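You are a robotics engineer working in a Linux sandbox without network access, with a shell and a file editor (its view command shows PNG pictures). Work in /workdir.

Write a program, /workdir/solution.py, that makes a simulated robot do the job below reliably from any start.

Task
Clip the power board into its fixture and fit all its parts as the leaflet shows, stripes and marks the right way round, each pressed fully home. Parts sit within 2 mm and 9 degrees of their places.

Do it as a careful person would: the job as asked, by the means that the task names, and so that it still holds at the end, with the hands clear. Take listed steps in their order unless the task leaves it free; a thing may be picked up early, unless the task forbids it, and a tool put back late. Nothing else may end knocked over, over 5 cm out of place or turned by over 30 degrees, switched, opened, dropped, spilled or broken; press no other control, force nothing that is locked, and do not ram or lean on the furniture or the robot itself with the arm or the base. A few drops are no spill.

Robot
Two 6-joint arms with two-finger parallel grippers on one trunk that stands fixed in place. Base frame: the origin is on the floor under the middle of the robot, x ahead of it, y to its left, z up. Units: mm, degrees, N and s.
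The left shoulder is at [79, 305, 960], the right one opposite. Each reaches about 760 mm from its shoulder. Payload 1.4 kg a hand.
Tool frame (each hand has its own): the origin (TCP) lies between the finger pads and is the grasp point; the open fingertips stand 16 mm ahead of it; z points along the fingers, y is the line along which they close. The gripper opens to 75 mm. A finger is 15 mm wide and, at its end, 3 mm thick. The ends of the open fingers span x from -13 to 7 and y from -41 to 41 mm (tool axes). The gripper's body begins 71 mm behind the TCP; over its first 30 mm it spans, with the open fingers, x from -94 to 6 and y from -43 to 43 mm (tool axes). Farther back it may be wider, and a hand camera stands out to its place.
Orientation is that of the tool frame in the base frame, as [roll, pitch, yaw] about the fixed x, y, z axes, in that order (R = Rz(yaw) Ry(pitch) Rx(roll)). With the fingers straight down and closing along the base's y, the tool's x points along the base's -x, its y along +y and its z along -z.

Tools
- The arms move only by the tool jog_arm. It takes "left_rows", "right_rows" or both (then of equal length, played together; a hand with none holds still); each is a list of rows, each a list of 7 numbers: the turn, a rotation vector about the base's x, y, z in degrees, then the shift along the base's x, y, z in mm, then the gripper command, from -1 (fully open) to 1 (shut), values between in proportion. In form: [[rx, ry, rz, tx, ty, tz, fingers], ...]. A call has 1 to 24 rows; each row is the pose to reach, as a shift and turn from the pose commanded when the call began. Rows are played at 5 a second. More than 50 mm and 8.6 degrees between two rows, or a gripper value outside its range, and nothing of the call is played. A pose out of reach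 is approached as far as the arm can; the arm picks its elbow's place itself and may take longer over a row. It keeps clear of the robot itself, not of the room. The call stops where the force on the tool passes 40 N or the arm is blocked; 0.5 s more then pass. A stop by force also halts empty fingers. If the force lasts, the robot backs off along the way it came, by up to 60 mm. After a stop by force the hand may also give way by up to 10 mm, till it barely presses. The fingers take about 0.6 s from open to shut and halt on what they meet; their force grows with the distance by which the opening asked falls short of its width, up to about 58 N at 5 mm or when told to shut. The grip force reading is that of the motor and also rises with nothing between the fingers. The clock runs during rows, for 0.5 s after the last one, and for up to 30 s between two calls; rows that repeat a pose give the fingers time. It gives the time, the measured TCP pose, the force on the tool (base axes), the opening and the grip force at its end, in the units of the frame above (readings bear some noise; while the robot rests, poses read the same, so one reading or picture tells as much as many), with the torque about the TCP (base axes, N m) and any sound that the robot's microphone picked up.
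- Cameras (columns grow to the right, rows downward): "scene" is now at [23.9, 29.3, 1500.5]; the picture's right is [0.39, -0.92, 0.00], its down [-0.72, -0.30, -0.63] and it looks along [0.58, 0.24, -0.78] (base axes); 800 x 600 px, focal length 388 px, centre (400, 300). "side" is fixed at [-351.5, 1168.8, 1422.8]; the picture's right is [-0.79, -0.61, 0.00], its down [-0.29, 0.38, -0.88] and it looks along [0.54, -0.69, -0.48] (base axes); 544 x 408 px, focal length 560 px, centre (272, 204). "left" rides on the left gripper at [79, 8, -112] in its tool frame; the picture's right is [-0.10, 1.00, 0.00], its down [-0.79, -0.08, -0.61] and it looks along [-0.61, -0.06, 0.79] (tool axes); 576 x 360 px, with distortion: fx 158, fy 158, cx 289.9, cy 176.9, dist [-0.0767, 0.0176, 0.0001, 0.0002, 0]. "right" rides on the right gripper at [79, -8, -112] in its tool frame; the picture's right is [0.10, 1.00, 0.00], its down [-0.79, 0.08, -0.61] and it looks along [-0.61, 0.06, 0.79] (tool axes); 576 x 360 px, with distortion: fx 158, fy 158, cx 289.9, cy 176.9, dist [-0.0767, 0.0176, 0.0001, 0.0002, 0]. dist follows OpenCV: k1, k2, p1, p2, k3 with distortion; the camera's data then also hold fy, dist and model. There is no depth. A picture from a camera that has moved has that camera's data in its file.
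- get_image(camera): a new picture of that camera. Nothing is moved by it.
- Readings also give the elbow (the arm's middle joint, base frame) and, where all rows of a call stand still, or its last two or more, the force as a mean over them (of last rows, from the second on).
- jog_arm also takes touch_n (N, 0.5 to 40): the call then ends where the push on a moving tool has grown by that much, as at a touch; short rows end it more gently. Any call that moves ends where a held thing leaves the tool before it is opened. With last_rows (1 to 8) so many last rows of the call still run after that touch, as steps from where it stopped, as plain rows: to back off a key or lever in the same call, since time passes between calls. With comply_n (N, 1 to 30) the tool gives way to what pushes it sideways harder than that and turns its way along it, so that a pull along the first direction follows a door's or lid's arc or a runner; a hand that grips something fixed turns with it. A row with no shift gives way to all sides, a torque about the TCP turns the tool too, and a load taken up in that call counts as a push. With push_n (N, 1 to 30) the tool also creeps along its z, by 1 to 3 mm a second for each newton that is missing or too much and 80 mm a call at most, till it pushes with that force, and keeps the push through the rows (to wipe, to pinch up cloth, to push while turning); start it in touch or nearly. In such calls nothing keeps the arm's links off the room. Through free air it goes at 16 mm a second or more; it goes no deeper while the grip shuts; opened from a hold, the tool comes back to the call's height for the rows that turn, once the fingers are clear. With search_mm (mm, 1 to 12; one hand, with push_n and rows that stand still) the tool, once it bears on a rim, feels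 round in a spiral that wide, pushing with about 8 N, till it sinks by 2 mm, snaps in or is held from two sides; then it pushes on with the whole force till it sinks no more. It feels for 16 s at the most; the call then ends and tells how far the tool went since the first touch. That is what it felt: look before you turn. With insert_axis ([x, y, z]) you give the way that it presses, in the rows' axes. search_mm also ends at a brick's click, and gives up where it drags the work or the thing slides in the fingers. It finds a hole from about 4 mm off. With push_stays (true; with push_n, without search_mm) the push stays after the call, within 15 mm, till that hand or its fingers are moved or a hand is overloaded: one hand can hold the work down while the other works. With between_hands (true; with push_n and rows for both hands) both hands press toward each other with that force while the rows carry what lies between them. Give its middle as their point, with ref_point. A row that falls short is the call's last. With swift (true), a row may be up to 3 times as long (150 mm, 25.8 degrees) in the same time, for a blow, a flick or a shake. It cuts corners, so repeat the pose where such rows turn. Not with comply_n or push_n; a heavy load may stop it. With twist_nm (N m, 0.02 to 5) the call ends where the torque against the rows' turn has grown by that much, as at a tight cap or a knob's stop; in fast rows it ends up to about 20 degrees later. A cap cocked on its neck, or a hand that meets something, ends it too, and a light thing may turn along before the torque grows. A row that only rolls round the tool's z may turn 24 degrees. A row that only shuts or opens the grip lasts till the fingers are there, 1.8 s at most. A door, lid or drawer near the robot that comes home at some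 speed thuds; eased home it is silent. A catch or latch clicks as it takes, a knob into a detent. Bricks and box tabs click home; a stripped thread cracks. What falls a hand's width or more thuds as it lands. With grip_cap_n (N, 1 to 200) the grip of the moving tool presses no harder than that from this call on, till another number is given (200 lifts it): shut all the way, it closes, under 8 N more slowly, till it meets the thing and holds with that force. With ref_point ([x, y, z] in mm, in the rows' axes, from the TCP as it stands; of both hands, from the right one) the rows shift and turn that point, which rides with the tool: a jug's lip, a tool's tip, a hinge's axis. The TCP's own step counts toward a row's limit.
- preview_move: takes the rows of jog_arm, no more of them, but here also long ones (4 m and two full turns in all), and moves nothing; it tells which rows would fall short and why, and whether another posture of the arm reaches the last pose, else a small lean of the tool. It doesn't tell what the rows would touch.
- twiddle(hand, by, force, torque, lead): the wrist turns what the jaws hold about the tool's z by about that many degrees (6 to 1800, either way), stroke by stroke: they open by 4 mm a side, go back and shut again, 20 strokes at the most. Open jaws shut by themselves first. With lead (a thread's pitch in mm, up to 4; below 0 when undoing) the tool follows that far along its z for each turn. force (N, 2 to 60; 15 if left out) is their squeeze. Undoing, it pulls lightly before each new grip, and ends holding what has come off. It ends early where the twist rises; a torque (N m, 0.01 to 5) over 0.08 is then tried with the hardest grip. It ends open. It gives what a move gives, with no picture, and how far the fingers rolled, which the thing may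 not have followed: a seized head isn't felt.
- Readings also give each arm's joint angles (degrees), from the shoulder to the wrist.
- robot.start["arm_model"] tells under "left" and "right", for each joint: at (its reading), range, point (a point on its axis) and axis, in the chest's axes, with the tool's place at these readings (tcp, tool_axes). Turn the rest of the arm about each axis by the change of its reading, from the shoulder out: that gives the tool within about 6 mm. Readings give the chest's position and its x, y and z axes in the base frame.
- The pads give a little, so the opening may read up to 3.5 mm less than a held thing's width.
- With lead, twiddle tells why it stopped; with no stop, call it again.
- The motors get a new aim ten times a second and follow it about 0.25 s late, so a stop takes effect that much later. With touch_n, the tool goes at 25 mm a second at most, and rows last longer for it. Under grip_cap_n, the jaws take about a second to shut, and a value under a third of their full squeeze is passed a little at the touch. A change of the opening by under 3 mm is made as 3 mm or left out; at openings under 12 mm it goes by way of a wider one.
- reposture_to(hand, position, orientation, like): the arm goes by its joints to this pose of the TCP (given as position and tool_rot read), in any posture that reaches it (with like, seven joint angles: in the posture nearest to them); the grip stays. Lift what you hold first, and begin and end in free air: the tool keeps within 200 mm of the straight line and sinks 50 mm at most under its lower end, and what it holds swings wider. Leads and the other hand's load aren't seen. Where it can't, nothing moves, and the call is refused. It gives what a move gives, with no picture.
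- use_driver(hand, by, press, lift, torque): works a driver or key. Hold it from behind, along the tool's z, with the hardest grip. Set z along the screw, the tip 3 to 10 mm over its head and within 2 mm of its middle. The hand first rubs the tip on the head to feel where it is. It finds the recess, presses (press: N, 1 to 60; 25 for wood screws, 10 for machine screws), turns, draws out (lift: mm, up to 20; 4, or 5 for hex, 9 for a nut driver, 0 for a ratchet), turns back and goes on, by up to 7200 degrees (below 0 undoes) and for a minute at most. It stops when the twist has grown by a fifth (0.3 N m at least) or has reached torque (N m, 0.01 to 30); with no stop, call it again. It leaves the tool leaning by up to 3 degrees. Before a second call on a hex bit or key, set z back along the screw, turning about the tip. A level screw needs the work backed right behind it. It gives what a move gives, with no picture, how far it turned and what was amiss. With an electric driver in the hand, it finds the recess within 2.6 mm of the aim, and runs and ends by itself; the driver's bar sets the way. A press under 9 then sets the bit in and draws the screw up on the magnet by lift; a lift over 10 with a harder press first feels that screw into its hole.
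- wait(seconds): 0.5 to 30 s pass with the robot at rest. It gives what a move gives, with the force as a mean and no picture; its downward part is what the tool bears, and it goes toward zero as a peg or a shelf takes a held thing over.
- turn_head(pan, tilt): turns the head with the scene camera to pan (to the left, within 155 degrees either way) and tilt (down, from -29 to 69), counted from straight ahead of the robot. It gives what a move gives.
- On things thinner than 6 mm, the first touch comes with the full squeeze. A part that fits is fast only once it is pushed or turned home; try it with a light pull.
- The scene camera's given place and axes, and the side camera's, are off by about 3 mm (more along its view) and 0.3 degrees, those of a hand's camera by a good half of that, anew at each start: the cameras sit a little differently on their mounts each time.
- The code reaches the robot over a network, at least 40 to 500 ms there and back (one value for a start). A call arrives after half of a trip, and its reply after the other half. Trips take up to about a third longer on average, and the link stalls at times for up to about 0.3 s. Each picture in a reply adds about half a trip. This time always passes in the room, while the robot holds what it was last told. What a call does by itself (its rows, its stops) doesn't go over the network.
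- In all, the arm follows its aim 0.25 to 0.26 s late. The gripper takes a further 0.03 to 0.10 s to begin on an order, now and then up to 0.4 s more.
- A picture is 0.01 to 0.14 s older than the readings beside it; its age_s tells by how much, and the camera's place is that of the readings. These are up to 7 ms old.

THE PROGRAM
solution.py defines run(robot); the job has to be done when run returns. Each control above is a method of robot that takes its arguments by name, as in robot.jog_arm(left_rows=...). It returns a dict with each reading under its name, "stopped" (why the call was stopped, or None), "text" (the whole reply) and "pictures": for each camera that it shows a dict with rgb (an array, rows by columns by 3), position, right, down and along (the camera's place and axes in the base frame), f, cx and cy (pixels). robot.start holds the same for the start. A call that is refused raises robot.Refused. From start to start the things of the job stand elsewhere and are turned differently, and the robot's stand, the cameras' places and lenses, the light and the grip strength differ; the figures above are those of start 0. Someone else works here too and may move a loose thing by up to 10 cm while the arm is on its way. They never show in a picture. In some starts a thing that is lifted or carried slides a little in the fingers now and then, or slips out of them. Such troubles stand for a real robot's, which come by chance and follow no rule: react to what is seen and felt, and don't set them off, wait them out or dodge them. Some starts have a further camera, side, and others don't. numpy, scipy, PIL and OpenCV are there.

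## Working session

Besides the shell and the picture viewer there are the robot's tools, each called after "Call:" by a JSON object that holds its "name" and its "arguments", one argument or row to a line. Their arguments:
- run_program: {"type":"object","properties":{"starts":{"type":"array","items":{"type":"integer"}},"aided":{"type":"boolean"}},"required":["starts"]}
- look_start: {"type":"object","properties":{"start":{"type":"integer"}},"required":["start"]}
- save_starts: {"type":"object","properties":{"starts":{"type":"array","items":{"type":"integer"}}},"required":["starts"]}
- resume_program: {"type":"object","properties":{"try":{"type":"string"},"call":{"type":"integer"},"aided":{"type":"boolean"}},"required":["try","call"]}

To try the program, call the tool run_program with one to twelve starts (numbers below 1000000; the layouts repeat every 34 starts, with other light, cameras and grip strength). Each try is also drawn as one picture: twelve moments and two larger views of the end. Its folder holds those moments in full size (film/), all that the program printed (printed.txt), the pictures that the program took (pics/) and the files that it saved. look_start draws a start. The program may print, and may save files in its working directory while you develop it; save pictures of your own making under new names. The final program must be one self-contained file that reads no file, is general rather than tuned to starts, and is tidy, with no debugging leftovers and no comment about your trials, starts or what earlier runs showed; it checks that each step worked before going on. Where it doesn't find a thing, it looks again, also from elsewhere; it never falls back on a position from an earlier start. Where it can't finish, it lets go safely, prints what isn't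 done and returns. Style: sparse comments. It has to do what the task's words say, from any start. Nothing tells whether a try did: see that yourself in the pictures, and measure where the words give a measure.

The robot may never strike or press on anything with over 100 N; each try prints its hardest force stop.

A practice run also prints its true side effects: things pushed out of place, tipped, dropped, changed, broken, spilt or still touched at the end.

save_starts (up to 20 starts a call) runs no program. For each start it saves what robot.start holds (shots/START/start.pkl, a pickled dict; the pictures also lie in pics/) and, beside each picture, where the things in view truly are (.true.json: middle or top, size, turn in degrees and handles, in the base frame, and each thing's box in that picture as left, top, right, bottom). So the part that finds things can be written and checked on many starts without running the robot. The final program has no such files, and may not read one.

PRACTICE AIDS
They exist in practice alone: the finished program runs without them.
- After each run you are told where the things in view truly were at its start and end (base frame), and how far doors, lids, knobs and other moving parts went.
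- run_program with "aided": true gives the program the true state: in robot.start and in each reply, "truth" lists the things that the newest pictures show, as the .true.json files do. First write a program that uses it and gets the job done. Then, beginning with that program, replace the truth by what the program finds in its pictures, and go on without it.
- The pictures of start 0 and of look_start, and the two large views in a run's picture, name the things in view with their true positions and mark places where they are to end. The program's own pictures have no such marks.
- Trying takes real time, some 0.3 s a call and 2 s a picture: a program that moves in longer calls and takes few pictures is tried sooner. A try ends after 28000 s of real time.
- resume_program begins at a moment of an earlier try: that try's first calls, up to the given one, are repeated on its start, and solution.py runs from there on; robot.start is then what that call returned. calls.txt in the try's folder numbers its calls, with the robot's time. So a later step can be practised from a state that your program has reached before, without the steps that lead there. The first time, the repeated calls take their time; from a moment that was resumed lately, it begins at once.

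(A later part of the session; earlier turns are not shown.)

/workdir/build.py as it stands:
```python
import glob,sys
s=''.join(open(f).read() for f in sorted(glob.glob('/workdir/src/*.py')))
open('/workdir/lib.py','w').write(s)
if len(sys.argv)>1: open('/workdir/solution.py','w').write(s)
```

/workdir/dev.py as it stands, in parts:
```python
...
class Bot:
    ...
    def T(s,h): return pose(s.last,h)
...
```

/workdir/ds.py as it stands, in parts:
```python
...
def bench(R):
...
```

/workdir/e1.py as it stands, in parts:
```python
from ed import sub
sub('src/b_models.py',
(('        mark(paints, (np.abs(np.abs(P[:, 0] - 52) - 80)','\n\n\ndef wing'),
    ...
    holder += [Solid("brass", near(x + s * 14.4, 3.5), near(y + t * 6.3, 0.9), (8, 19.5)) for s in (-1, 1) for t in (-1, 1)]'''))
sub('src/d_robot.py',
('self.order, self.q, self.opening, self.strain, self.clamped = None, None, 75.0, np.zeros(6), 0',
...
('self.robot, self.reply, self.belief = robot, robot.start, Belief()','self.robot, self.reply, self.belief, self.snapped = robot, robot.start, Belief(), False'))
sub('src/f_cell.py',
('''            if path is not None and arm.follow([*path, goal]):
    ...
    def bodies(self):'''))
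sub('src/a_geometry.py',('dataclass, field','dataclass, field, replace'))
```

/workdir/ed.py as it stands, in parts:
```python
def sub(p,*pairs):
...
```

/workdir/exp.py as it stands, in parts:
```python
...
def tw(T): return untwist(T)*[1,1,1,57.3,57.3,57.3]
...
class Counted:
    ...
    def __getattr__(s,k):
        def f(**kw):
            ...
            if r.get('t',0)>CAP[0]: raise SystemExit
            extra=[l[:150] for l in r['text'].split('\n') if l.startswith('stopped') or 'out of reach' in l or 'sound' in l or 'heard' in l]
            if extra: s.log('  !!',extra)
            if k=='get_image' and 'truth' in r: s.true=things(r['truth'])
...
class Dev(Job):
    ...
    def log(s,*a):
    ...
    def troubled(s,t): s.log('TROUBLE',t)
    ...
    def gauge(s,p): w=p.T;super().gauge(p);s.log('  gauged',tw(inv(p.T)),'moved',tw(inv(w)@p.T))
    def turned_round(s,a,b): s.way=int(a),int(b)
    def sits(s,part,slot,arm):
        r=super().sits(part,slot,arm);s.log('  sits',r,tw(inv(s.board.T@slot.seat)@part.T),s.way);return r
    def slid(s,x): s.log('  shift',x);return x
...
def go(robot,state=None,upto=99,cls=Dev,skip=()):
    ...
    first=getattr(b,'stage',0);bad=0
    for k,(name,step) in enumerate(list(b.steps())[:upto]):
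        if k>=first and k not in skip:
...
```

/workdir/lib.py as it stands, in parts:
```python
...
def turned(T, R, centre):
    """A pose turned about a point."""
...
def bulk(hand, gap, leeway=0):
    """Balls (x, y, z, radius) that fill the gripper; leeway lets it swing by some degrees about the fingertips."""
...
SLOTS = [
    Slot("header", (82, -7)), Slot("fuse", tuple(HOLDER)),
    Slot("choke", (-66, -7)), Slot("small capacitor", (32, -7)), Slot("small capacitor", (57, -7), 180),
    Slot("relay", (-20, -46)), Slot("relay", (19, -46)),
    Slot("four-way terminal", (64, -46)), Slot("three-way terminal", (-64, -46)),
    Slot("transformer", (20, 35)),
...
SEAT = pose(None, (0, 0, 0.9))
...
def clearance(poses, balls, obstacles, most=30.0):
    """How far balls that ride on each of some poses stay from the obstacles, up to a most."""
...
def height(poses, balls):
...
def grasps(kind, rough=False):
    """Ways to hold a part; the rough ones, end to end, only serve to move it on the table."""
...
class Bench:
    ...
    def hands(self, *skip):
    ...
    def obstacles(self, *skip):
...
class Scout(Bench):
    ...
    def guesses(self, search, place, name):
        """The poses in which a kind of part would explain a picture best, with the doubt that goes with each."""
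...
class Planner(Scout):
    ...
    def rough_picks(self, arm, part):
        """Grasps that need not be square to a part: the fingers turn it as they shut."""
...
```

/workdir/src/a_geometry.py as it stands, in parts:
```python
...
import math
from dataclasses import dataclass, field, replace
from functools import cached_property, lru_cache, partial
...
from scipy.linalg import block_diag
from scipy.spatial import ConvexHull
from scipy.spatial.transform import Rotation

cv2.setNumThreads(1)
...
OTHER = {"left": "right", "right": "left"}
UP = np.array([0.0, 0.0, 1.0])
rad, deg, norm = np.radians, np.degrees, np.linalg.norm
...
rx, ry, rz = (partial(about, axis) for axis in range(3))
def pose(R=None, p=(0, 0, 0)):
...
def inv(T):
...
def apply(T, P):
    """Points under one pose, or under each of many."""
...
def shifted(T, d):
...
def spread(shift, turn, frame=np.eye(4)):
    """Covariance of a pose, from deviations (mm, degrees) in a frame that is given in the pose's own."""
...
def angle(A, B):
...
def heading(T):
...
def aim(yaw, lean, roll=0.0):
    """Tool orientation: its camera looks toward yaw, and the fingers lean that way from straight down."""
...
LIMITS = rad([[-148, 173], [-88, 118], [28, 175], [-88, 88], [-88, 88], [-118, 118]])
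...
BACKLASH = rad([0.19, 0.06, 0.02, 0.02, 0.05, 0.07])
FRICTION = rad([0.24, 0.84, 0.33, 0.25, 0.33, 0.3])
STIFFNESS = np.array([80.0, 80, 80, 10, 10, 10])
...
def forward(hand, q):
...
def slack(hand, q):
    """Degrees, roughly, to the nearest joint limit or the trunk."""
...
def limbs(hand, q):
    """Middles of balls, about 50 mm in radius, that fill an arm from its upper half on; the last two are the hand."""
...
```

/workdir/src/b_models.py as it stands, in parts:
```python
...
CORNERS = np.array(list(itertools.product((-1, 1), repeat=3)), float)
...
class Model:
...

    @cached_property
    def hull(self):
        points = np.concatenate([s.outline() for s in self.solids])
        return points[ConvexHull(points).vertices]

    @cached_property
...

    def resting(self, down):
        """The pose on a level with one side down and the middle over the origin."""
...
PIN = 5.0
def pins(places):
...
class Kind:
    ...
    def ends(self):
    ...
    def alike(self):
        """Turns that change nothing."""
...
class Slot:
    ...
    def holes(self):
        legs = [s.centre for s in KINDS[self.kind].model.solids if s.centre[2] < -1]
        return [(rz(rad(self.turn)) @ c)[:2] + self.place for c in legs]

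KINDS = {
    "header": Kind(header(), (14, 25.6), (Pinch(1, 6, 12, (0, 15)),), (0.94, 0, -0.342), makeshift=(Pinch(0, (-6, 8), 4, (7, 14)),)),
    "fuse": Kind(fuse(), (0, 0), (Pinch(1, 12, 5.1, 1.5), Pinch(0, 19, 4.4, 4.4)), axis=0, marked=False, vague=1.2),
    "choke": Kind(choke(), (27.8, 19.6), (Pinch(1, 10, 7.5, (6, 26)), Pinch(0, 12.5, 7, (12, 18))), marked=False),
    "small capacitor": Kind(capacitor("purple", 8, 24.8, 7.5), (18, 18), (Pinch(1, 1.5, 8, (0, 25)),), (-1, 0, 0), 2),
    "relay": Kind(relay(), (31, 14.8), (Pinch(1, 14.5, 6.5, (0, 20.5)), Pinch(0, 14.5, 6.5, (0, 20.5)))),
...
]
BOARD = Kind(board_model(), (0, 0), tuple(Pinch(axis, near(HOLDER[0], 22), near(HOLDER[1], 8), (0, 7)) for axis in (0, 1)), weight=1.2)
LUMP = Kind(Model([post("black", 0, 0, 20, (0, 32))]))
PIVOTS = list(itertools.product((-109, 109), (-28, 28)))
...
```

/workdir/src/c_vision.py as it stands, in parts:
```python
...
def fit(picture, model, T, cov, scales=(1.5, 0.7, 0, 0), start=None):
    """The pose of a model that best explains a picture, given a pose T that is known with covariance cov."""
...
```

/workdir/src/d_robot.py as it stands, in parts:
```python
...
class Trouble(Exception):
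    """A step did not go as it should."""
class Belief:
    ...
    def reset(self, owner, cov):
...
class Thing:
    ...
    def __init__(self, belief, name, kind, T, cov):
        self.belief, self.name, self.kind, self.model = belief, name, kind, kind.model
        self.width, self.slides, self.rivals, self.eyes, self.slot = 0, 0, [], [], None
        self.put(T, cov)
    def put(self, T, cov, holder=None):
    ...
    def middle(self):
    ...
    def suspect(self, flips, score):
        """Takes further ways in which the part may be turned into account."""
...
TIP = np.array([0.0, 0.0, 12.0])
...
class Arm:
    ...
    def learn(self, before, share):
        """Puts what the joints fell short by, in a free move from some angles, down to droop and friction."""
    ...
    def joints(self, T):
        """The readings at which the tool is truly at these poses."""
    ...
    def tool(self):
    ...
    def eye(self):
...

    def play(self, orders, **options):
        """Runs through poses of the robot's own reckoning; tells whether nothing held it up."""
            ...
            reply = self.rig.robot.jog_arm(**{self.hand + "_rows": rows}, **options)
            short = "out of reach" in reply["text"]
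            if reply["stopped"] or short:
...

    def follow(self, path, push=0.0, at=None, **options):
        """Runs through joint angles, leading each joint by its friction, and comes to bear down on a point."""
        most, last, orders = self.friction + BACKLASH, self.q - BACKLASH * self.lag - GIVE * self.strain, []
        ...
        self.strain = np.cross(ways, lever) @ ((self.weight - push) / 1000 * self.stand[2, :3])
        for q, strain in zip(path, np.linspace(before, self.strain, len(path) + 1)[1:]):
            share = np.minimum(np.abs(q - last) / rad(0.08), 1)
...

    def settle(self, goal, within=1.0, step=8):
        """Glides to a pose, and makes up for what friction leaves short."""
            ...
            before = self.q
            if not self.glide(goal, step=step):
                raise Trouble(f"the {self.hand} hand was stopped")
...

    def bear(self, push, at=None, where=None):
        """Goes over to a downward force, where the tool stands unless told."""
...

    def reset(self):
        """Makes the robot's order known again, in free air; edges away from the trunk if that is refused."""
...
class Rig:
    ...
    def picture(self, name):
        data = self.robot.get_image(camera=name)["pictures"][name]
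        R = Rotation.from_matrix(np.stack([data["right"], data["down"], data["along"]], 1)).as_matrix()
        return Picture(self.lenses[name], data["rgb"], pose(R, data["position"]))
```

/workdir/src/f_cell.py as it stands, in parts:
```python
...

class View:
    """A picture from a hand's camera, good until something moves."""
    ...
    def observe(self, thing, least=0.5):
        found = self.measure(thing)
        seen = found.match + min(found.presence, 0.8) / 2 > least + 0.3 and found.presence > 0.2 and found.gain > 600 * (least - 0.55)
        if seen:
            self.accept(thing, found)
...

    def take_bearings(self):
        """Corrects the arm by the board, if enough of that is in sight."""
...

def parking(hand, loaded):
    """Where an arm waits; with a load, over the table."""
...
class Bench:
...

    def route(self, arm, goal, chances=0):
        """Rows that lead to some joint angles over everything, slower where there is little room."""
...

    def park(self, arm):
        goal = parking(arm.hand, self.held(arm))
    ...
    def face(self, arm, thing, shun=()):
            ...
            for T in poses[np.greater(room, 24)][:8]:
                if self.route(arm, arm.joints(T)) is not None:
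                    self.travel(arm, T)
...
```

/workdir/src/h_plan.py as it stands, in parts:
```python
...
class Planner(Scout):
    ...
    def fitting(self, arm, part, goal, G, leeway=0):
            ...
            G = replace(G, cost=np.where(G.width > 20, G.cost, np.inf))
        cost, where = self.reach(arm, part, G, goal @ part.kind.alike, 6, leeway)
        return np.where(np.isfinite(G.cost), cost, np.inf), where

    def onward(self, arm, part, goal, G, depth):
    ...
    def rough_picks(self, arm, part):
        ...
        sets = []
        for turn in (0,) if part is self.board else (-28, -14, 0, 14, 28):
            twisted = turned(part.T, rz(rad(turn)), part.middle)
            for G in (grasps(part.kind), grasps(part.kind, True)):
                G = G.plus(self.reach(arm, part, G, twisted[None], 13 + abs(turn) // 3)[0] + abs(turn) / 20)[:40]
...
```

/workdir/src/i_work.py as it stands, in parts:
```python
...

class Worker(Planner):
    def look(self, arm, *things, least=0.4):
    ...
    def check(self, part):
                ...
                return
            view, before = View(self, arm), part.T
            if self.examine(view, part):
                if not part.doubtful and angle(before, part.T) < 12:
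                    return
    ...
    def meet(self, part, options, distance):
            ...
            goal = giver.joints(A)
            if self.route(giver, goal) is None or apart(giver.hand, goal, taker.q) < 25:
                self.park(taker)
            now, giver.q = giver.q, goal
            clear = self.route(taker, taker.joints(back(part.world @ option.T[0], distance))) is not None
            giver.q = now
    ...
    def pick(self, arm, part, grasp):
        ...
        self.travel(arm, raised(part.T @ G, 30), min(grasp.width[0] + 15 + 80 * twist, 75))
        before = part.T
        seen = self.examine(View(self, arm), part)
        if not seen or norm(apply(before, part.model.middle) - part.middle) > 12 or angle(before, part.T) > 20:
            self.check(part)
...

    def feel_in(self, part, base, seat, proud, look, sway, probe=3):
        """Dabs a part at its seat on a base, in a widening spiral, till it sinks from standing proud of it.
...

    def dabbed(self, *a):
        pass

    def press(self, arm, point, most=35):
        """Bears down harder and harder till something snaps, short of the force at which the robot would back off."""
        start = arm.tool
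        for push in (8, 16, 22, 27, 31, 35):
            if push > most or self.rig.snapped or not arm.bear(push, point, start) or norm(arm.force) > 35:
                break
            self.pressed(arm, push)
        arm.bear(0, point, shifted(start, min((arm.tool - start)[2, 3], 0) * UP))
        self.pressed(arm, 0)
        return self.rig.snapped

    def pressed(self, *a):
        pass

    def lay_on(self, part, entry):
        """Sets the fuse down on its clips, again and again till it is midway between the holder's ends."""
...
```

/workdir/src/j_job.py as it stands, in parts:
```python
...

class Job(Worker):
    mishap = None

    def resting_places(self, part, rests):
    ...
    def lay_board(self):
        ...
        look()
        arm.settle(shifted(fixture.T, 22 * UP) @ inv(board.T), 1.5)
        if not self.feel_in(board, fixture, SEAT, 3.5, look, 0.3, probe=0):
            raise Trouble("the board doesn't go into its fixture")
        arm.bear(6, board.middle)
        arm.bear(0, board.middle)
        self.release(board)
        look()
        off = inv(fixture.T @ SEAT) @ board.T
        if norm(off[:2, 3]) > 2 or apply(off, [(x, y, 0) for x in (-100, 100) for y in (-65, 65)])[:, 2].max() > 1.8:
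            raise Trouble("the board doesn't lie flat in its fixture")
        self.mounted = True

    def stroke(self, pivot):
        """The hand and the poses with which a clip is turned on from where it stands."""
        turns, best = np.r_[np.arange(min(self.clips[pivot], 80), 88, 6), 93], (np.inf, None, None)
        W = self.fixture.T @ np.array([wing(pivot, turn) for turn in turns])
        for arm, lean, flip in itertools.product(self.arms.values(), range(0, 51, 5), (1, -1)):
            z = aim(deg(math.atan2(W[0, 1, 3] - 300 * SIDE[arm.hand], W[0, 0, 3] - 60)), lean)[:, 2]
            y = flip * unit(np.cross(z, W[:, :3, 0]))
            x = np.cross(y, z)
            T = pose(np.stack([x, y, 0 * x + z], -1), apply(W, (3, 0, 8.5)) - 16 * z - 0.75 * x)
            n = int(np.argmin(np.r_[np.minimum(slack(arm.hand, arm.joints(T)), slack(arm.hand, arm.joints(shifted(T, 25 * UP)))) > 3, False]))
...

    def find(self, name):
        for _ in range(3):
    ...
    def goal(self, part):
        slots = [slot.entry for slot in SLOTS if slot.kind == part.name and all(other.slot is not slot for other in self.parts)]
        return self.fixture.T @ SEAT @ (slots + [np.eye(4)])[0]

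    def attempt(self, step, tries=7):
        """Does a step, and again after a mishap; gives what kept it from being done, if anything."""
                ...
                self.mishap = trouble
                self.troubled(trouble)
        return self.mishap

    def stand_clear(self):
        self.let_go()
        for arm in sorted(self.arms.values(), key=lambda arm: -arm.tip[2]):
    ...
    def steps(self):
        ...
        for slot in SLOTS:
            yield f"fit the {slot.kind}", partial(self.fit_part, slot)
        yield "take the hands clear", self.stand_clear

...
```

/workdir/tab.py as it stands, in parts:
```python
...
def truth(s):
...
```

```bash
cd /workdir && for d in runs/040* runs/041*; do grep -h -B1 "sits" $d/log.txt | grep -A1 -E "small cap|large cap" | grep -v '^--' | paste - - | sed 's/  */ /g' | cut -c1-170; done
```

```text
1066 see 184 l small cap 0.8 186 0.87 [0 0 0 0 1 0] |T -1 0 -1 y1 t1	1066 sits True [-0.3 0.4 -0.4 0.5 0.6 -0. ] (201, 79)
1276 see 229 r small cap 0.12 -711 -0.15 [0 0 0 0 0 0] |T 1 -1 -1 y-1 t0	1276 sits False [0. 0. 0. 0. 0. 0.] (-40, -30)
1291 see 231 r small cap 0.75 226 0.91 [0 1 0 3 2 0] |T -0 -1 -0 y3 t4	1291 sits True [-0.4 0.7 0.4 3.2 1.8 0.1] (212, 116)
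1262 see 257 l small cap 0.88 165 0.93 [ 0 0 1 1 -2 0] |T 2 -2 1 y-2 t2	1262 sits True [ 0.3 0.3 0.7 1. -1.8 0.5] (164, 25)
1454 see 288 l small cap 0.3 -117 0.38 [0 0 0 0 0 0] |T -2 -26 0 y179 t0	1454 sits False [0. 0. 0. 0. 0. 0.] (-79, -45)
1463 see 290 l small cap 0.31 -190 0.14 [0 0 0 0 0 0] |T -2 -26 -0 y179 t0	1463 sits False [0. 0. 0. 0. 0. 0.] (-178, -204)
1466 see 292 l small cap 0.35 -112 0.33 [0 0 0 0 0 0] |T -2 -26 -0 y179 t0	1466 sits False [0. 0. 0. 0. 0. 0.] (-248, -326)
1700 see 333 l small cap 0.81 33 0.96 [0 0 0 1 0 0] |T 2 -1 -0 y-0 t1	1700 sits True [-0.1 0.1 -0.1 0.7 0.4 0.2] (33, 11)
3078 see 596 r large cap 0.35 -60 0.47 [0 0 0 0 0 0] |T -13 23 6 y-152 t-90	3078 sits False [0. 0. 0. 0. 0. 0.] (-96, -143)
3081 see 598 r large cap 0.27 -238 -0.28 [0 0 0 0 0 0] |T -12 22 6 y-152 t-90	3081 sits False [0. 0. 0. 0. 0. 0.] (-304, -328)
3085 see 600 r large cap 0.19 -298 0.33 [0 0 0 0 0 0] |T -12 21 6 y-152 t-90	3085 sits False [0. 0. 0. 0. 0. 0.] (-308, -294)
1415 see 255 r small cap 0.96 175 0.7 [ 0 0 1 3 -1 -1] |T 3 -0 0 y1 t-2	1415 sits True [ 0.3 0.1 0.8 2.7 -1.2 -1. ] (108, 1)
1575 see 281 l small cap 0.76 90 0.96 [ 0 0 0 0 -2 0] |T 1 0 -1 y-0 t2	1575 sits True [ 0.5 0.1 -0. 0.2 -1.7 0.1] (91, 46)
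7646 see 977 l small cap 0.88 99 0.92 [0 1 2 3 1 0] |T -1 -0 0 y2 t3	7646 sits True [-0.3 0.8 1.9 3.2 1. 0. ] (74, 49)
7899 see 1026 l small cap 0.88 56 0.96 [ 0 0 0 -1 -1 0] |T -1 1 -1 y-6 t2	7899 sits True [ 0.3 -0.3 0.3 -1.1 -1.2 0.1] (50, 37)
1441 see 246 l small cap 0.82 183 0.93 [ 0 0 0 0 2 -1] |T 1 -0 -1 y7 t2	1441 sits True [-0.4 0.5 -0.5 0.4 1.8 -0.8] (180, 52)
1549 see 279 l small cap 0.89 61 0.89 [ 0 0 0 -1 1 0] |T 1 -0 -0 y-1 t1	1549 sits True [-0.1 -0.3 0.3 -0.6 0.9 -0.1] (51, 41)
1366 see 290 l small cap 0.86 176 0.91 [ 1 1 1 1 -3 -1] |T 1 -1 1 y5 t4	1366 sits True [ 0.8 0.6 1.3 1.3 -3.5 -0.9] (163, 56)
1511 see 321 l small cap 0.81 71 0.97 [ 0 0 -1 -1 -2 0] |T 1 -1 -1 y-1 t2	1511 sits True [ 0.4 0. -0.5 -1.3 -1.6 0.1] (69, 44)
830 see 181 r large cap 0.82 198 0.82 [ 0 0 0 -1 0 0] |T 0 0 -0 y-1 t-0	830 sits True [-0.4 -0.2 0.3 -0.6 0.2 -0.4] (186, 120)
465 see 96 l large cap 0.89 295 0.88 [-1 -1 0 -2 2 1] |T -0 1 0 y1 t1	465 sits True [-0.9 -0.7 0.3 -2.2 1.8 0.7] (296, 151)
1073 see 203 r large cap 0.93 226 0.84 [-1 0 0 -1 2 0] |T -0 0 2 y-1 t2	1073 sits True [-0.7 -0.4 0.4 -1. 1.5 -0.4] (224, 182)
570 see 107 l large cap 0.78 197 0.87 [ 0 -1 0 -4 -1 1] |T -0 1 -1 y1 t3	570 sits True [-0. -1.5 -0.1 -3.6 -0.7 1.1] (230, 87)
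914 see 182 r large cap 0.68 154 0.82 [ 1 -1 0 -3 -3 1] |T -1 -1 -1 y1 t3	914 sits True [ 0.9 -1.5 -0.4 -3.5 -3.3 0.8] (198, 46)
621 see 114 r large cap 0.69 186 0.88 [ 0 0 0 -1 -1 0] |T -1 0 0 y1 t0	621 sits True [ 0.5 -0.2 0.4 -1.1 -0.6 0.4] (220, 69)
981 see 176 l large cap 0.88 290 0.85 [0 0 0 2 0 0] |T -1 0 -0 y0 t1	981 sits True [ 0.1 0.4 -0.3 2. 0.2 -0.3] (285, 50)
```

```bash
cd /workdir && cp -r src src_ctx10 && cat ed.py && cat > e2.py <<'E'
from ed import sub
sub('src/a_geometry.py',
 ('FRICTION = rad([0.24, 0.84, 0.33, 0.25, 0.33, 0.3])','FRICTION = rad([0.23, 0.84, 0.41, 0.32, 0.41, 0.34])'),
 ('from scipy.spatial import ConvexHull\n','from scipy.spatial import ConvexHull\nfrom scipy.spatial.distance import cdist\n'))
sub('src/b_models.py',
 ('weight=1.2)','weight=1.65)'),
 ('''    def resting(self, down):''','''    @cached_property
    def legs(self):
        return [s.centre * (1, 1, 0) for s in self.solids if s.centre[2] < -1]

    def resting(self, down):'''),
 ('''        legs = [s.centre for s in KINDS[self.kind].model.solids if s.centre[2] < -1]
        return [(rz(rad(self.turn)) @ c)[:2] + self.place for c in legs]''','''        return [apply(self.seat, leg)[:2] for leg in KINDS[self.kind].model.legs]'''),
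 ('marked=False, vague=1.2)','marked=False, vague=1.2, snaps=True)'))
sub('src/d_robot.py',
 ('self.width, self.slides, self.rivals, self.eyes, self.slot = 0, 0, [], [], None','self.width, self.slides, self.rivals, self.eyes, self.slot, self.credit = 0, 0, [], [], None, 0'),
 (('''    def play(self''','''            short = "out of reach"'''),'''    def rows(self, orders):
        return {self.hand + "_rows": [[*deg(Rotation.from_matrix(T[:3, :3] @ self.order[:3, :3].T).as_rotvec()).tolist(),
                                       *(T - self.order)[:3, 3].tolist(), self.squeeze] for T in orders]}

    def allowed(self, path):
        """Whether the robot itself finds that a path keeps clear of the other arm."""
        if norm(limbs(self.hand, path)[:, :, None] - limbs(OTHER[self.hand], self.rig.arms[OTHER[self.hand]].q), axis=-1).min() > 190:
            return True
        some = path[np.linspace(0, len(path) - 1, min(len(path), 24)).astype(int)]
        return "the other arm" not in self.rig.robot.preview_move(**self.rows(forward(self.hand, some)))["text"]

    def play(self, orders, **options):
        """Runs through poses of the robot's own reckoning; tells whether nothing held it up."""
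        for k in range(0, len(orders), 24):
            part = orders[k:k + 24]
            reply = self.rig.robot.jog_arm(**self.rows(part), **options)
'''),
 ('''    def follow(self, path, push=0.0, at=None, **options):
        """Runs through joint angles, leading each joint by its friction, and comes to bear down on a point."""''',
  '''    def follow(self, path, push=0.0, at=None, calm=0, **options):
        """Runs through joint angles, leading each joint by its friction; after the calm rows it comes to bear down on a point."""'''),
 ('zip(path, np.linspace(before, self.strain, len(path) + 1)[1:])','zip(path, [before] * calm + list(np.linspace(before, self.strain, len(path) - calm + 1)[1:]))'),
 ('def settle(self, goal, within=1.0, step=8):','def settle(self, goal, within=1.0, step=8, via=()):'),
 ('if not self.glide(goal, step=step):','if not self.glide(*(() if k else via), goal, step=step):'),
 (('    def bear(self','    def reset(self):'),'''    def bear(self, push, at=None, *goals):
        """Goes over to a downward force, where the tool stands or after passing some poses."""
        path = [self.joints(T) for T in goals or [self.tool]]
        return self.follow(path + path[-1:] * int(1 + abs(push - self.push) / 3.5), push, at, len(path) - 1)

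'''),
 ('''        data = self.robot.get_image(camera=name)["pictures"][name]
''','''        reply = self.robot.get_image(camera=name)
        self.snapped |= "heard: snap" in reply["text"]
        data = reply["pictures"][name]
'''))
sub('src/f_cell.py',
 ('''    def take_bearings(self):''','''    def glance(self, thing):
        """Where a big thing is by this picture alone."""
        cov = spread(2.5, 0.8, pose(None, apply(inv(thing.world), self.arm.tip)))
        found = fit(self.picture(thing), thing.model, thing.world, cov, (2.5, 1.5, 0.7, 0, 0))
        self.bench.note(self, thing, found)
        return found.T if found.match > 0.4 else thing.world

    def take_bearings(self):'''),
 (('    def route(self, arm, goal, chances=0):','    def park(self, arm):'),'''    def routes(self, arm, goal, chances=0):
        """Paths that lead to some joint angles over everything; the narrow ones last."""
        narrow = []
        for stops in self.detours(arm, goal, chances):
            stops = np.clip([arm.q, *stops, goal], *LIMITS.T)
            path = np.concatenate([stops[:1]] + [np.linspace(a, b, int(deg(np.abs(b - a).max()) / 2) + 5)[1:] for a, b in zip(stops, stops[1:])])
            poses = arm.poses(path)
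            room, P = self.room(arm, poses), poses[:, :3, 3]
            need = np.minimum(np.minimum(room[0] + 0.3 * norm(P - P[0], axis=1), room[-1] + 0.3 * norm(P - P[-1], axis=1)) - 2, 25)
            if (lack := (need - room).max()) <= 0:
                yield paced(path, poses, room)
            elif lack < 3:
                narrow.append((lack, paced(path, poses, room)))
        yield from (path for _, path in sorted(narrow, key=lambda entry: entry[0]))

    def passable(self, arm, goal):
        return next(self.routes(arm, goal), None) is not None

    def travel(self, arm, goal, opening=None, yielding=False):
        """Takes a hand to a pose, or to joint angles; the other arm makes way if it has to."""
        goal, other = goal if goal.ndim == 1 else arm.joints(goal), self.arms[OTHER[arm.hand]]
        arm.opening = arm.opening if opening is None else opening
        for last in (yielding, True):
            if arm.adrift and self.room(arm, arm.tool[None])[0] > 8:
                arm.reset()
            paths = itertools.islice(self.routes(arm, goal, 120 if last or self.held(other) else 20), 30 if last else 8)
            path = next(filter(arm.allowed, paths), None)
            if path is not None and arm.follow([*path, goal]):
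                if arm.adrift or norm(arm.tip - apply(arm.poses(goal), TIP)) > 9:
                    arm.reset()
                    return arm.settle(arm.poses(goal), 3)
                return arm.learn(path[max(len(path) - 3, 0)], 0.08)
            if last:
                break
            with suppress(Trouble):
                self.park(other)
        raise Trouble(f"the {arm.hand} arm has no clear way")

'''),
 ('if self.route(arm, arm.joints(T)) is not None:','if self.passable(arm, arm.joints(T)):'),
 ('''def parking(hand, loaded):''','''def paced(path, poses, room):
    """Rows along a path, slower where there is little room."""
    steps = np.maximum(norm(np.diff(poses[:, :3, 3], axis=0), axis=1), 6 * angle(poses[1:], poses[:-1]))
    rows = np.r_[0, np.cumsum(steps / np.clip(1.2 * room[1:], 10, 42) + 1e-6)]
    at = np.linspace(0, rows[-1], math.ceil(rows[-1]) + 1)[1:]
    return np.stack([np.interp(at, rows, q) for q in path.T], 1)


def parking(hand, loaded):'''))
sub('src/a_geometry.py',('from dataclasses import','from contextlib import suppress\nfrom dataclasses import'))
sub('src/h_plan.py',
 ('''        cost, where = self.reach(arm, part, G, goal @ part.kind.alike, 6, leeway)
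''','''        cost, where = self.reach(arm, part, G, goal @ part.kind.alike, 6, leeway)
        cost += 6 * part.kind.snaps * np.maximum((part.kind.alike[where] @ G.T)[:, 2, 2] + 0.75, 0)
'''),
 ('for turn in (0,) if part is self.board else (-28, -14, 0, 14, 28):','for turn in (-16, -8, 0, 8, 16) if part is self.board else (-28, -14, 0, 14, 28):'),
 ('for G in (grasps(part.kind), grasps(part.kind, True)):','for G in [grasps(part.kind)] + ([] if part is self.board else [grasps(part.kind, True)]):'))
sub('src/i_work.py',
 ('if self.route(giver, goal) is None or','if not self.passable(giver, goal) or'),
 ('self.route(taker, taker.joints(back(part.world @ option.T[0], distance))) is not None','self.passable(taker, taker.joints(back(part.world @ option.T[0], distance)))'),
 ('''        before = part.T
        seen = self.examine(View(self, arm), part)
''','''        view, before = View(self, arm), part.T
        seen = self.examine(view, part) or view.in_place(part)
'''),
 ('''class Worker(Planner):''','''class Hunt:
    """The search for the holes that a held thing goes into: it is dabbed down wherever they are likeliest to be.

    A spot is a shift along x and y and a turn, given as the way that it takes the pins."""

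    def __init__(self, bench, part, base, seat, level, doubt):
        self.bench, self.arm, self.part, self.base, self.seat = bench, part.holder, part, base, seat
        self.spin = part.kind.alike[np.argmin(angle(base.T @ seat @ part.kind.alike, part.world))]
        self.lever = max(map(norm, part.model.legs), default=90)
        self.guesses = CHANCE.multivariate_normal(np.zeros(6), doubt, 600)[:, [0, 1, 5]] * (1, 1, self.lever) * CHANCE.choice((1, 1, 2), (600, 1))
        self.level, self.highest, self.landings, self.bias, self.spot = level, level + 2.2, np.zeros((0, 4)), np.zeros(3), None

    def over(self, *heights):
        turn = rz(self.spot[2] / self.lever)
        return [self.base.T @ self.seat @ pose(turn, (*self.spot[:2], self.level + z)) @ self.spin @ inv(self.part.T) for z in heights]

    def stance(self):
        """The thing's spot and height by the camera alone, as a load bends the arm more than it reads."""
        view, board = View(self.bench, self.arm), self.part is self.bench.board
        off = inv(view.glance(self.base) @ self.seat) @ (view.glance(self.part) if board else self.part.world) @ inv(self.spin)
        return np.r_[off[:2, 3], heading(off) * self.lever, apply(off, BOARD_CORNERS * board)[:, 2].max()]

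    def likeliest(self):
        close = np.exp(-cdist(self.guesses, self.landings[:, :3]) ** 2)
        odds = np.where(self.landings[:, 3] < self.level - 1, 0.1 + close, 1 - 0.9 * close).prod(1)
        return self.guesses[np.argmax(np.exp(-cdist(self.guesses, self.guesses) ** 2 / 1.5) @ odds)]

    def dab(self, push, spot=None):
        """Sets the thing down once; gives how far it sank."""
        rise = [] if self.spot is None else self.over(-2, -1, 0, 2, 4)
        self.spot = (self.likeliest() if spot is None else spot) - self.bias
        self.arm.settle(*self.over(6), 2, via=rise + self.over(6))
        self.arm.bear(push, apply(self.base.T @ self.seat, self.part.model.middle), *self.over(4, 2.5, 1, -0.5, -2))
        self.landings = np.r_[self.landings, [self.stance()]]
        self.bias += (self.landings[-1, :3] - self.spot - self.bias) / (min(len(self.landings), 4) + 0.4)
        self.level = min(np.percentile(self.landings[:, 3], 70, method="higher"), self.highest)
        self.bench.dabbed(self.part, len(self.landings), self.spot, self.landings[-1], self.level)
        return self.level - self.landings[-1, 3]

    def leave(self):
        self.arm.glide(*self.over(-2, 0, 3, 6, 35), step=10)


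class Worker(Planner):'''),
 (('    def feel_in(self','    def dabbed(self'),''),
 (('    def press(self, arm','    def pressed(self'),'''    def press(self, arm, point, most=35):
        """Bears down harder and harder till something snaps, short of the force at which the robot would back off."""
        start = arm.tool
        for push in [push for push in (8, 17, 23, 27, 31, 35) if arm.push < push <= most]:
            if self.rig.snapped or not arm.bear(push, point, start) or norm(arm.force) > 35:
                break
            self.pressed(arm, push)
        arm.bear(0, point, shifted(start, min((arm.tool - start)[2, 3], 0) * UP))
        self.pressed(arm, 0)

'''),
 (('    def lay_on(self',None),'''    def lay_on(self, part, slot):
        """Sets the fuse down on its clips, again and again till it is midway between the holder's ends."""
        hunt = Hunt(self, part, self.board, slot.entry, 0, np.eye(6))
        for k in range(16):
            hunt.dab(1, np.zeros(3))
            if (np.abs(hunt.landings[-1, :2]) < np.array([0.35, 1.2]) + 0.04 * k).all():
                return True
        hunt.leave()
        return False

    def poke(self, arm, touch, point):
        """Presses on a point with the fingertips."""
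        arm.opening = 10
        arm.settle(shifted(touch, 9 * UP), 0.8)
        arm.glide(*[shifted(touch, z * UP) for z in (7, 5, 3, 1, -1)])
        self.press(arm, point)
        arm.glide(shifted(arm.tool, 15 * UP), step=10)
        arm.opening = 44
        arm.glide(shifted(arm.tool, 25 * UP), step=10)

    def snap_in(self, arm, part, slot, R):
        """Presses the fuse through its clips, if it lies right on them."""
        view = View(self, arm)
        view.observe(self.board)
        entry = self.board.T @ slot.entry
        part.put(entry, spread((2, 1, 2), 3))
        seen, off = view.observe(part, 0.4), (inv(entry) @ part.T)[:3, 3]
        self.dabbed(part, 99, off, off, seen)
        if not seen or (np.abs(off) < (1.2, 2.5, 9)).all():
            point = entry[:3, 3] - 3 * UP
            self.poke(arm, pose(R, point - R @ (0.75, 0, 21)), point)

    def tamp(self, arm, part):
        """Presses on a part's top, with the fingers as upright as can be."""
        point = apply(part.T, (*part.model.middle[:2], part.model.box.corners[:, 2].max()))
        yaw, lean = (g.ravel() for g in np.meshgrid(range(0, 360, 10), range(0, 46, 5)))
        R = aim(yaw, lean)
        poses = pose(R, point - R @ (0.75, 0, 16) + np.outer(5.75 * np.sin(rad(lean)), UP))
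        for touch in poses[np.minimum(slack(arm.hand, arm.joints(poses)), slack(arm.hand, arm.joints(shifted(poses, 40 * UP)))) > 5][:1]:
            self.travel(arm, shifted(touch, 20 * UP), 10)
            self.look(arm, self.board)
            self.poke(arm, touch, point)

    def push_home(self, part, slot):
        """Finds the holes and presses the part in. The first dab goes wide, to learn how high it stands on its pins."""
        arm, kind = part.holder, part.kind
        doubt = part.doubt((0.7, 0.5, 0.7), (0.7, 2, 0.7)) + spread(0, (0, 0, 4 * (kind.axis == 2)))
        hunt = Hunt(self, part, self.board, slot.seat, PIN, doubt)
        for k in range(18):
            sunk = hunt.dab(12 if kind.snaps else 7, None if k else (-3.5 * np.sign(slot.place[0]), 0, 0))
            if sunk > 0.9 and (kind.snaps or sunk < 3.8):
                self.press(arm, part.middle, 35 if kind.snaps else 17)
                sunk = hunt.level - hunt.stance()[3]
            if self.rig.snapped or sunk > 3.3:
                arm.bear(0, part.middle)
                return True
            if k > 1 and hunt.level < 1.3:
                break
        hunt.leave()
        return False

    def insert(self, part, slot):
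        """Fits the part that a hand holds; tells whether it got to try."""
        arm, fuse = part.holder, part.name == "fuse"
        seat = slot.entry @ part.kind.alike[self.fitting(arm, part, self.board.T @ slot.entry, part.grasp)[1][0]]
        goal = self.board.T @ seat
        self.make_way(arm, goal[:3, 3])
        high = next(h for h in (14, 24, 34, 44, 54) if h > 50 or self.room(arm, (shifted(goal, h * UP) @ inv(part.T))[None], True)[0] > 8)
        self.travel(arm, shifted(goal, high * UP) @ inv(part.T))
        view = View(self, arm)
        view.observe(self.board)
        if not self.unmoved(part, view):
            return False
        arm.settle(shifted(self.board.T @ seat, high * UP) @ inv(part.T), 1.5)
        self.rig.snapped = False
        if not (self.lay_on if fuse else self.push_home)(part, slot):
            part.gauged = None
            part.suspect(part.kind.flips, -5)
            raise Trouble(f"the {part.name} doesn't go in")
        R = arm.tool[:3, :3]
        self.release(part, 6)
        part.slot, part.rivals, part.credit = slot, [], 40
        if fuse:
            self.snap_in(arm, part, slot, R)
        part.put(self.board.T @ slot.seat, part.doubt(0.3, 0.5))
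        if part.kind.snaps and not self.rig.snapped and not fuse:
            self.tamp(arm, part)
        self.audit(arm, part)
        return True

    def sits(self, part, view):
        """Whether a picture shows a part down in its seat, level and the right way round."""
        seat, picture = self.board.T @ part.slot.seat, view.picture(part)
        found = fit(picture, part.model, seat, part.doubt((0.7, 0.7, 3), (3, 3, 1)))
        self.note(view, part, found)
        off = inv(seat) @ found.T
        self.turned_round(off)
        if not convincing(found, 0.4) or abs(off[2, 3]) > 2.2 or off[2, 2] < math.cos(rad(6)):
            return False
        right, wrong = (fit(picture, part.model, seat @ pose(rz(a)), spread(0.7, 1), (0.7, 0, 0)).gain for a in (0, math.pi))
        part.credit += (right - wrong) * part.kind.marked
        return part.credit > 0

    def audit(self, arm, *parts):
        """Makes sure that some parts sit right, and the other fitted ones in sight; what doesn't counts as loose again."""
        view = View(self, arm)
        if view.observe(self.board):
            parts += tuple(part for part in self.parts if part.slot and part not in parts and view.shows(part))
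        amiss = [part for part in parts if not self.sits(part, view)]
        for part in list(amiss):
            for _ in range(3):
                if part in amiss and self.face(arm, part):
                    view = View(self, arm)
                    view.observe(self.board)
                    amiss = [other for other in amiss if not ((other is part or view.shows(other)) and self.sits(other, view))]
        for part in amiss:
            part.slot = None
            part.put(part.T, part.doubt(3, 6))
            part.suspect(part.kind.flips, -10)
        if amiss:
            raise Trouble(f"the {amiss[0].name} doesn't sit right")

    def turned_round(self, *a):
        pass
'''))
sub('src/b_models.py',('LUMP = Kind','BOARD_CORNERS = CORNERS[::2] * (100, 65, 0)\nLUMP = Kind'))
sub('src/f_cell.py',
 ('''        seen = found.match + min(found.presence, 0.8) / 2 > least + 0.3 and found.presence > 0.2 and found.gain > 600 * (least - 0.55)
        if seen:''','''        if seen := convincing(found, least):'''),
 ('''class View:''','''def convincing(found, least):
    return found.match + min(found.presence, 0.8) / 2 > least + 0.3 and found.presence > 0.2 and found.gain > 600 * (least - 0.55)


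class View:'''),
 ('''    def glance(self, thing):''','''    def shows(self, part):
        """Whether a part is near and in plain sight."""
        P = apply(inv(self.arm.tool @ self.arm.seat), part.middle)
        return ((np.abs(P[:2]) < P[2] * np.array((1.4, 0.85))).all() and norm(P) < 260
                and hidden(part.model, part.world, self.arm.eye[None], self.bench.in_the_way(part, self.arm))[0] < 0.3)

    def in_place(self, part):
        """Whether a part's colours show where it is taken to be."""
        return fit(self.picture(part), part.model, part.world, spread(0.7, 1), (0.7, 0)).presence > 0.6

    def glance(self, thing):'''))
E
python e2.py && grep -n "def verdict" -A22 src/c_vision.py
```

```text
def sub(p,*pairs):
    p='/workdir/'+p;s=open(p).read()
    for a,b in pairs:
        if isinstance(a,tuple):
            i=s.index(a[0]);j=s.index(a[1],i) if a[1] else len(s);s=s[:i]+b+s[j:]
        else:
            assert a in s,(p,a);s=s.replace(a,b)
    open(p,'w').write(s)
267:    def verdict(self):
268-        """How well the edges match, how much they explain, and how much better than bare ground the colours do."""
269-        seen, drawn, expected = (band(img @ HUES, self.weight, 0.7, self.wide) for img in (self.seen, self.drawn, self.expected))
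270-        ab, aa, bb = (((a * b).sum(2) * self.trust).sum() for a, b in ((seen, drawn), (seen, seen), (drawn, drawn)))
271-        self.gains = self.trust * sum((2 * squash(seen) * squash(img) - squash(img) ** 2).sum(2) for img in (drawn, expected)) / 2
272-        seen, expected, ground = (shades(blur(img, 1)) for img in (self.seen, self.expected, self.ground))
273-        miss, *bare = ((((a - b) ** 2).sum(2) * self.trust)[self.region].sum() for a, b in ((seen, expected), (seen, ground), (expected, ground)))
274-        return ab / math.sqrt(aa * bb + 1e-6), self.gains.sum(), 1 - (miss + 1) / (max(bare) + 1)
275-
276-
277-@dataclass
278-class Estimate:
279-    T: np.ndarray
280-    cov: np.ndarray
281-    match: float = 0.0
282-    gain: float = 0.0
283-    presence: float = 0.0
284-    last: Comparison = None
285-
286-
287-def fit(picture, model, T, cov, scales=(1.5, 0.7, 0, 0), start=None):
288-    """The pose of a model that best explains a picture, given a pose T that is known with covariance cov."""
289-    information, prior = np.linalg.inv(cov), inv(picture.camera) @ T
```

```bash
cd /workdir && cat > e3.py <<'E'
from ed import sub
sub('src/i_work.py',
 ('''            for _ in range(3):
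                if part in amiss and self.face(arm, part):
                    view = View(self, arm)
''','''            for looker in (arm, arm, self.other(arm), self.other(arm)):
                if part in amiss and self.face(looker, part):
                    view = View(self, looker)
'''))
sub('src/j_job.py',
 (('''        look()
        arm.settle(shifted(fixture.T, 22''','''    def stroke(self'''),'''        look()
        arm.settle(shifted(fixture.T, 22 * UP) @ inv(board.T), 1.5)
        look()
        hunt = Hunt(self, board, fixture, SEAT, 3, spread(0.7, 0.3))
        for _ in range(14):
            hunt.level = 3
            hunt.dab(4)
            if hunt.landings[-1, 3] < 1.8:
                break
        else:
            hunt.leave()
            raise Trouble("the board doesn't go into its fixture")
        arm.bear(0, board.middle)
        self.release(board)
        look()
        off = inv(fixture.T @ SEAT) @ board.T
        if norm(off[:2, 3]) > 2 or apply(off, BOARD_CORNERS)[:, 2].max() > 1.8:
            raise Trouble("the board doesn't lie flat in its fixture")
        self.mounted = True

'''),
 ('''    def find(self, name):''','''    def vacant(self, slots):
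        return [slot for slot in slots if all(part.slot is not slot for part in self.parts)]

    def fill(self, slots):
        """Fits what is missing from some slots, in their order."""
        while vacant := self.vacant(slots):
            self.fit_part(vacant[0])

    def go_on_to(self, slot):
        self.passed = self.passed or set()
        self.fill([other for other in SLOTS[:SLOTS.index(slot) + 1] if other not in self.skipped])

    def look_over(self):
        """Checks every part once more, from both hands."""
        self.fill(SLOTS)
        for part in self.parts:
            part.eyes = []
        for arm in self.arms.values():
            self.make_way(arm, self.board.middle)
            self.face(arm, self.board)
            self.audit(arm)
        self.audit(arm, *[part for part in self.parts if part.slot and not part.eyes])

    def find(self, name):'''),
 ('''        self.passed = self.passed or set()
''',''),
 ('''    mishap = None
''','''    mishap, skipped = None, ()
'''),
 ('''        slots = [slot.entry for slot in SLOTS if slot.kind == part.name and all(other.slot is not slot for other in self.parts)]''',
  '''        slots = [slot.entry for slot in self.vacant(SLOTS) if slot.kind == part.name]'''),
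 ('def attempt(self, step, tries=7):','def attempt(self, step, tries=10):'),
 ('''                self.troubled(trouble)
        return self.mishap
''','''                self.troubled(trouble)
            if self.rig.reply["t"] > PATIENCE:
                break
        return self.mishap
'''),
 ('partial(self.fit_part, slot)\n','partial(self.go_on_to, slot)\n            self.skipped = self.vacant(SLOTS[:SLOTS.index(slot) + 1])\n        yield "see that all parts sit right", self.look_over\n'),
 ('''class Job(Worker):''','''PATIENCE = 7000


class Job(Worker):'''))
sub('src/i_work.py',
 ('''        part.credit += (right - wrong) * part.kind.marked
''','''        part.credit += (right - wrong) * part.kind.marked
        part.eyes.append(apply(inv(seat), view.arm.eye))
'''))
sub('exp.py',
 ("    def turned_round(s,a,b): s.way=int(a),int(b)\n","    def turned_round(s,off): s.way=tw(off)\n"),
 ("def sits(s,part,slot,arm):\n        r=super().sits(part,slot,arm);s.log('  sits',r,tw(inv(s.board.T@slot.seat)@part.T),s.way);return r","def sits(s,part,view):\n        r=super().sits(part,view);s.log('  sits',r,SLOTS.index(part.slot),s.way,int(part.credit));return r"),
 ("for k,(name,step) in enumerate(list(b.steps())[:upto]):","for k,(name,step) in zip(range(upto),b.steps()):"),
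 ("if extra: s.log('  !!',extra)","if extra: s.log('  !!' if k!='preview_move' else '  ??',extra)"),
 ("l.startswith('stopped') or 'out of reach' in l","l.startswith('stopped') or 'other arm' in l or 'out of reach' in l"))
E
python e3.py && python build.py && grep -n "def run" -A14 src/j_job.py; cat tab.py | head -20; grep -rn "preview" dev.py | head -3; grep -rh -A6 "preview" runs/00[67]*/log.txt 2>/dev/null | head -20
```

```text
286:def run(robot):
287-    job = Job(robot)
288-    steps = list(job.steps())
289-    for k, (name, step) in enumerate(steps):
290-        if mishap := job.attempt(step):
291-            print(f"Not done: {name} ({mishap}).")
292-            if not job.mounted or min(job.clips.values()) < 60 and name != "shut a clip":
293-                print("Not begun:", ", ".join(later for later, _ in steps[k + 1:-1]))
294-                job.attempt(job.stand_clear)
295-                return
import json,glob,sys,pickle
def truth(s):
    T={}
    for c in ['scene','left','right','side']:
        try: d=json.load(open(f'shots/{s}/pics/000_{c}.true.json'))
        except: continue
        for t in d['things']:
            T.setdefault((t['name'],tuple(t.get('centre',t.get('top',[])))),t)
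    return list(T.values())
if __name__=='__main__':
  for s in map(int,sys.argv[1:]):
    d=pickle.load(open(f'shots/{s}/start.pkl','rb'))
    print('==',s,list(d['pictures']),d['chest position'],d['head pan, tilt'],d['pictures']['scene']['f'],d['pictures']['scene']['rgb'].shape,d['pictures']['scene']['position'], d['pictures']['left']['f'],d['pictures']['left']['rgb'].shape)
    for t in sorted(truth(s),key=lambda t:t['name']):
        print('  ',t['name'],{k:v for k,v in t.items() if k not in('name','box')})
```

```bash
cd /workdir && cat > e4.py <<'E'
from ed import sub
sub('src/j_job.py',
 ('''        self.fill([other for other in SLOTS[:SLOTS.index(slot) + 1] if other not in self.skipped])
''','''        """Fits a slot's part, and first those that have come loose again."""
        self.fill((*self.filled, slot))
        self.filled += (slot,)
'''),('mishap, skipped','mishap, filled'),
 ('            self.skipped = self.vacant(SLOTS[:SLOTS.index(slot) + 1])\n',''))
E
python e4.py && python build.py && cat > t71.py <<'E'
from vz2 import *
from tab import truth
for s in range(40):
    for t in truth(s):
        if t['name'] in('power board','board'):
            c=t['centre'];d=math.hypot(c[0]-60,abs(c[1])-300)
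            if d>560: print(s,c,round(d),t.get('turn',t.get('yaw')),t.get('tilt'))
for name in ('041_start13/state76',):
  b=offline(name);part=b.board
  for arm in b.arms.values():
    t0=time.time();G=b.rough_picks(arm,part);print(arm.hand,len(G),G.cost[:5],G.width[:5],[round(deg(math.acos(min(1,np.abs(T[:3,1]).max())))) for T in G.T[:5]],(part.T@G.T[:5])[:,2,2]*10,time.time()-t0,deg(arm.errors[6:12]),arm.errors[:3])
E
python t71.py
```

```text
1 [641.0, 305.0, 763.0] 581 50.0 11
7 [637.0, 318.0, 767.0] 577 -96.0 0
10 [641.0, 328.0, 767.0] 582 -94.0 0
13 [715.0, 42.0, 765.0] 704 77.0 13
16 [720.0, 242.0, 767.0] 663 -144.0 0
30 [585.0, 559.0, 764.0] 585 -93.0 12
32 [617.0, 394.0, 763.0] 565 0.0 6
35 [641.0, 305.0, 763.0] 581 50.0 11
left 0 [] [] [] [] 3.212982416152954 [-0.8  0.8  0.8  3.4 -0.7  2.4] [20.1  2.2  9.3]
right 0 [] [] [] [] 0.15785980224609375 [ 0.2 -0.8  1.   1.1  1.3  0.9] [11.9  0.1  2.5]
```

```bash
cd /workdir && cat > t72.py <<'E'
from vz2 import *
b=offline('041_start13/state76');part=b.board;G=grasps(part.kind);print(len(G),b.fixture.T[:3,3],apply(part.T,(*HOLDER,4)),tw(part.T),part.T[:3,2]*100)
for turn in (-28,-16,0,16,28):
  for arm in b.arms.values():
    W=turned(part.T,rz(rad(turn)),apply(part.T,(*HOLDER,4)))@G.T;down=W[:,2,1:3]
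    ok=(np.abs(down[:,0])<.45)&(down[:,1]<-.2)
    s=slack(arm.hand,arm.joints(W));s2=slack(arm.hand,arm.joints(shifted(W,25*UP)))+2
    k=np.flatnonzero(ok&(s>0));print(turn,arm.hand,ok.sum(),len(k),round(s[ok].max(),1))
    for i in k[np.argsort(-s[k])][:2]:
        balls=bulk(arm.hand,G.width[i]+13,0)
        print('   ',G.width[i],down[i]*10,deg(arm.joints(W[i])).round(),round(s[i],1),round(s2[i],1),height(W[i][None],balls),min(round(float(clearance(W[i][None],balls,[o])[0])) for o in b.obstacles(part)))
E
python t72.py; rm -f v/*; python - <<'E'
import cv2,numpy as np
cv2.imwrite('/workdir/v/a.jpg',np.hstack([cv2.resize(cv2.imread(f'/workdir/shots/{s}/pics/000_scene.png'),(600,450)) for s in (13,31)]))
E
```

```text
8676 [ 510.1 -283.9  751.1] [725.8  23.8 756.1] [723.4  40.7 750.7 -10.2  -8.1  77.1] [-20.3   4.7  97.8]
-28 left 7842 224 35.8
    44 [-0.  -2.1] [ 19.  78.  64. -45. -21.  -7.] 35.8 40.6 [-57.1] -14
    44 [-0.  -2.3] [ 19.  77.  63. -44. -21.  -7.] 35.5 40.2 [-54.7] -11
-28 right 7842 230 30.2
    16 [-2.1 -2.1] [ 20.  81.  58. -38. -27. -19.] 30.2 34.9 [-54.2] 4
    16 [-2.1 -2.1] [ 20.  81.  58. -38. -27. -19.] 29.9 34.7 [-55.2] 3
-16 left 7842 254 39.8
    44 [-0.  -2.3] [ 22.  76.  68. -47.  -6.  -3.] 39.8 44.4 [-54.7] -11
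    44 [-0.  -2.1] [ 22.  76.  68. -49.  -6.  -3.] 39.8 43.5 [-57.1] -14
-16 right 7842 114 17.2
    16 [-2.1 -2.1] [ 17.  86.  45. -28. -42. -23.] 17.2 22.6 [-54.2] 4
    16 [-2.1 -2.1] [ 17.  86.  45. -27. -41. -24.] 16.9 22.3 [-52.9] 4
0 left 7842 241 38.8
    44 [-0.  -2.1] [ 27.  76.  67. -47.  14.   1.] 38.8 43.5 [-57.1] -14
    44 [-0.  -2.3] [ 27.  76.  67. -46.  14.   2.] 38.5 43.1 [-54.7] -11
0 right 7842 0 -15.4
16 left 7842 184 28.8
    44 [-0.  -2.1] [ 32.  80.  57. -39.  34.   7.] 28.8 33.8 [-57.1] -14
    44 [-0.  -2.3] [ 32.  80.  57. -37.  34.   7.] 28.5 33.4 [-54.7] -11
16 right 7842 99 15.1
    44 [-0.  -2.1] [ 33.  87.  43. -29.  28.   6.] 15.1 20.7 [-57.1] -14
    44 [-0.  -2.3] [ 32.  87.  42. -27.  28.   7.] 14.5 20.0 [-54.7] -11
28 left 7842 95 11.9
    44 [-0.  -2.1] [ 34.  87.  40. -25.  48.  12.] 11.9 18.1 [-57.1] -14
    44 [-0.  -2.3] [ 34.  87.  39. -23.  48.  14.] 11.4 17.5 [-54.7] -11
28 right 7842 146 24.7
    44 [-0.  -2.1] [ 29.  83.  53. -36.  13.   2.] 24.7 29.6 [-57.1] -4
    44 [-0.  -2.3] [ 29.  83.  52. -34.  13.   3.] 24.2 29.0 [-54.7] -4
```

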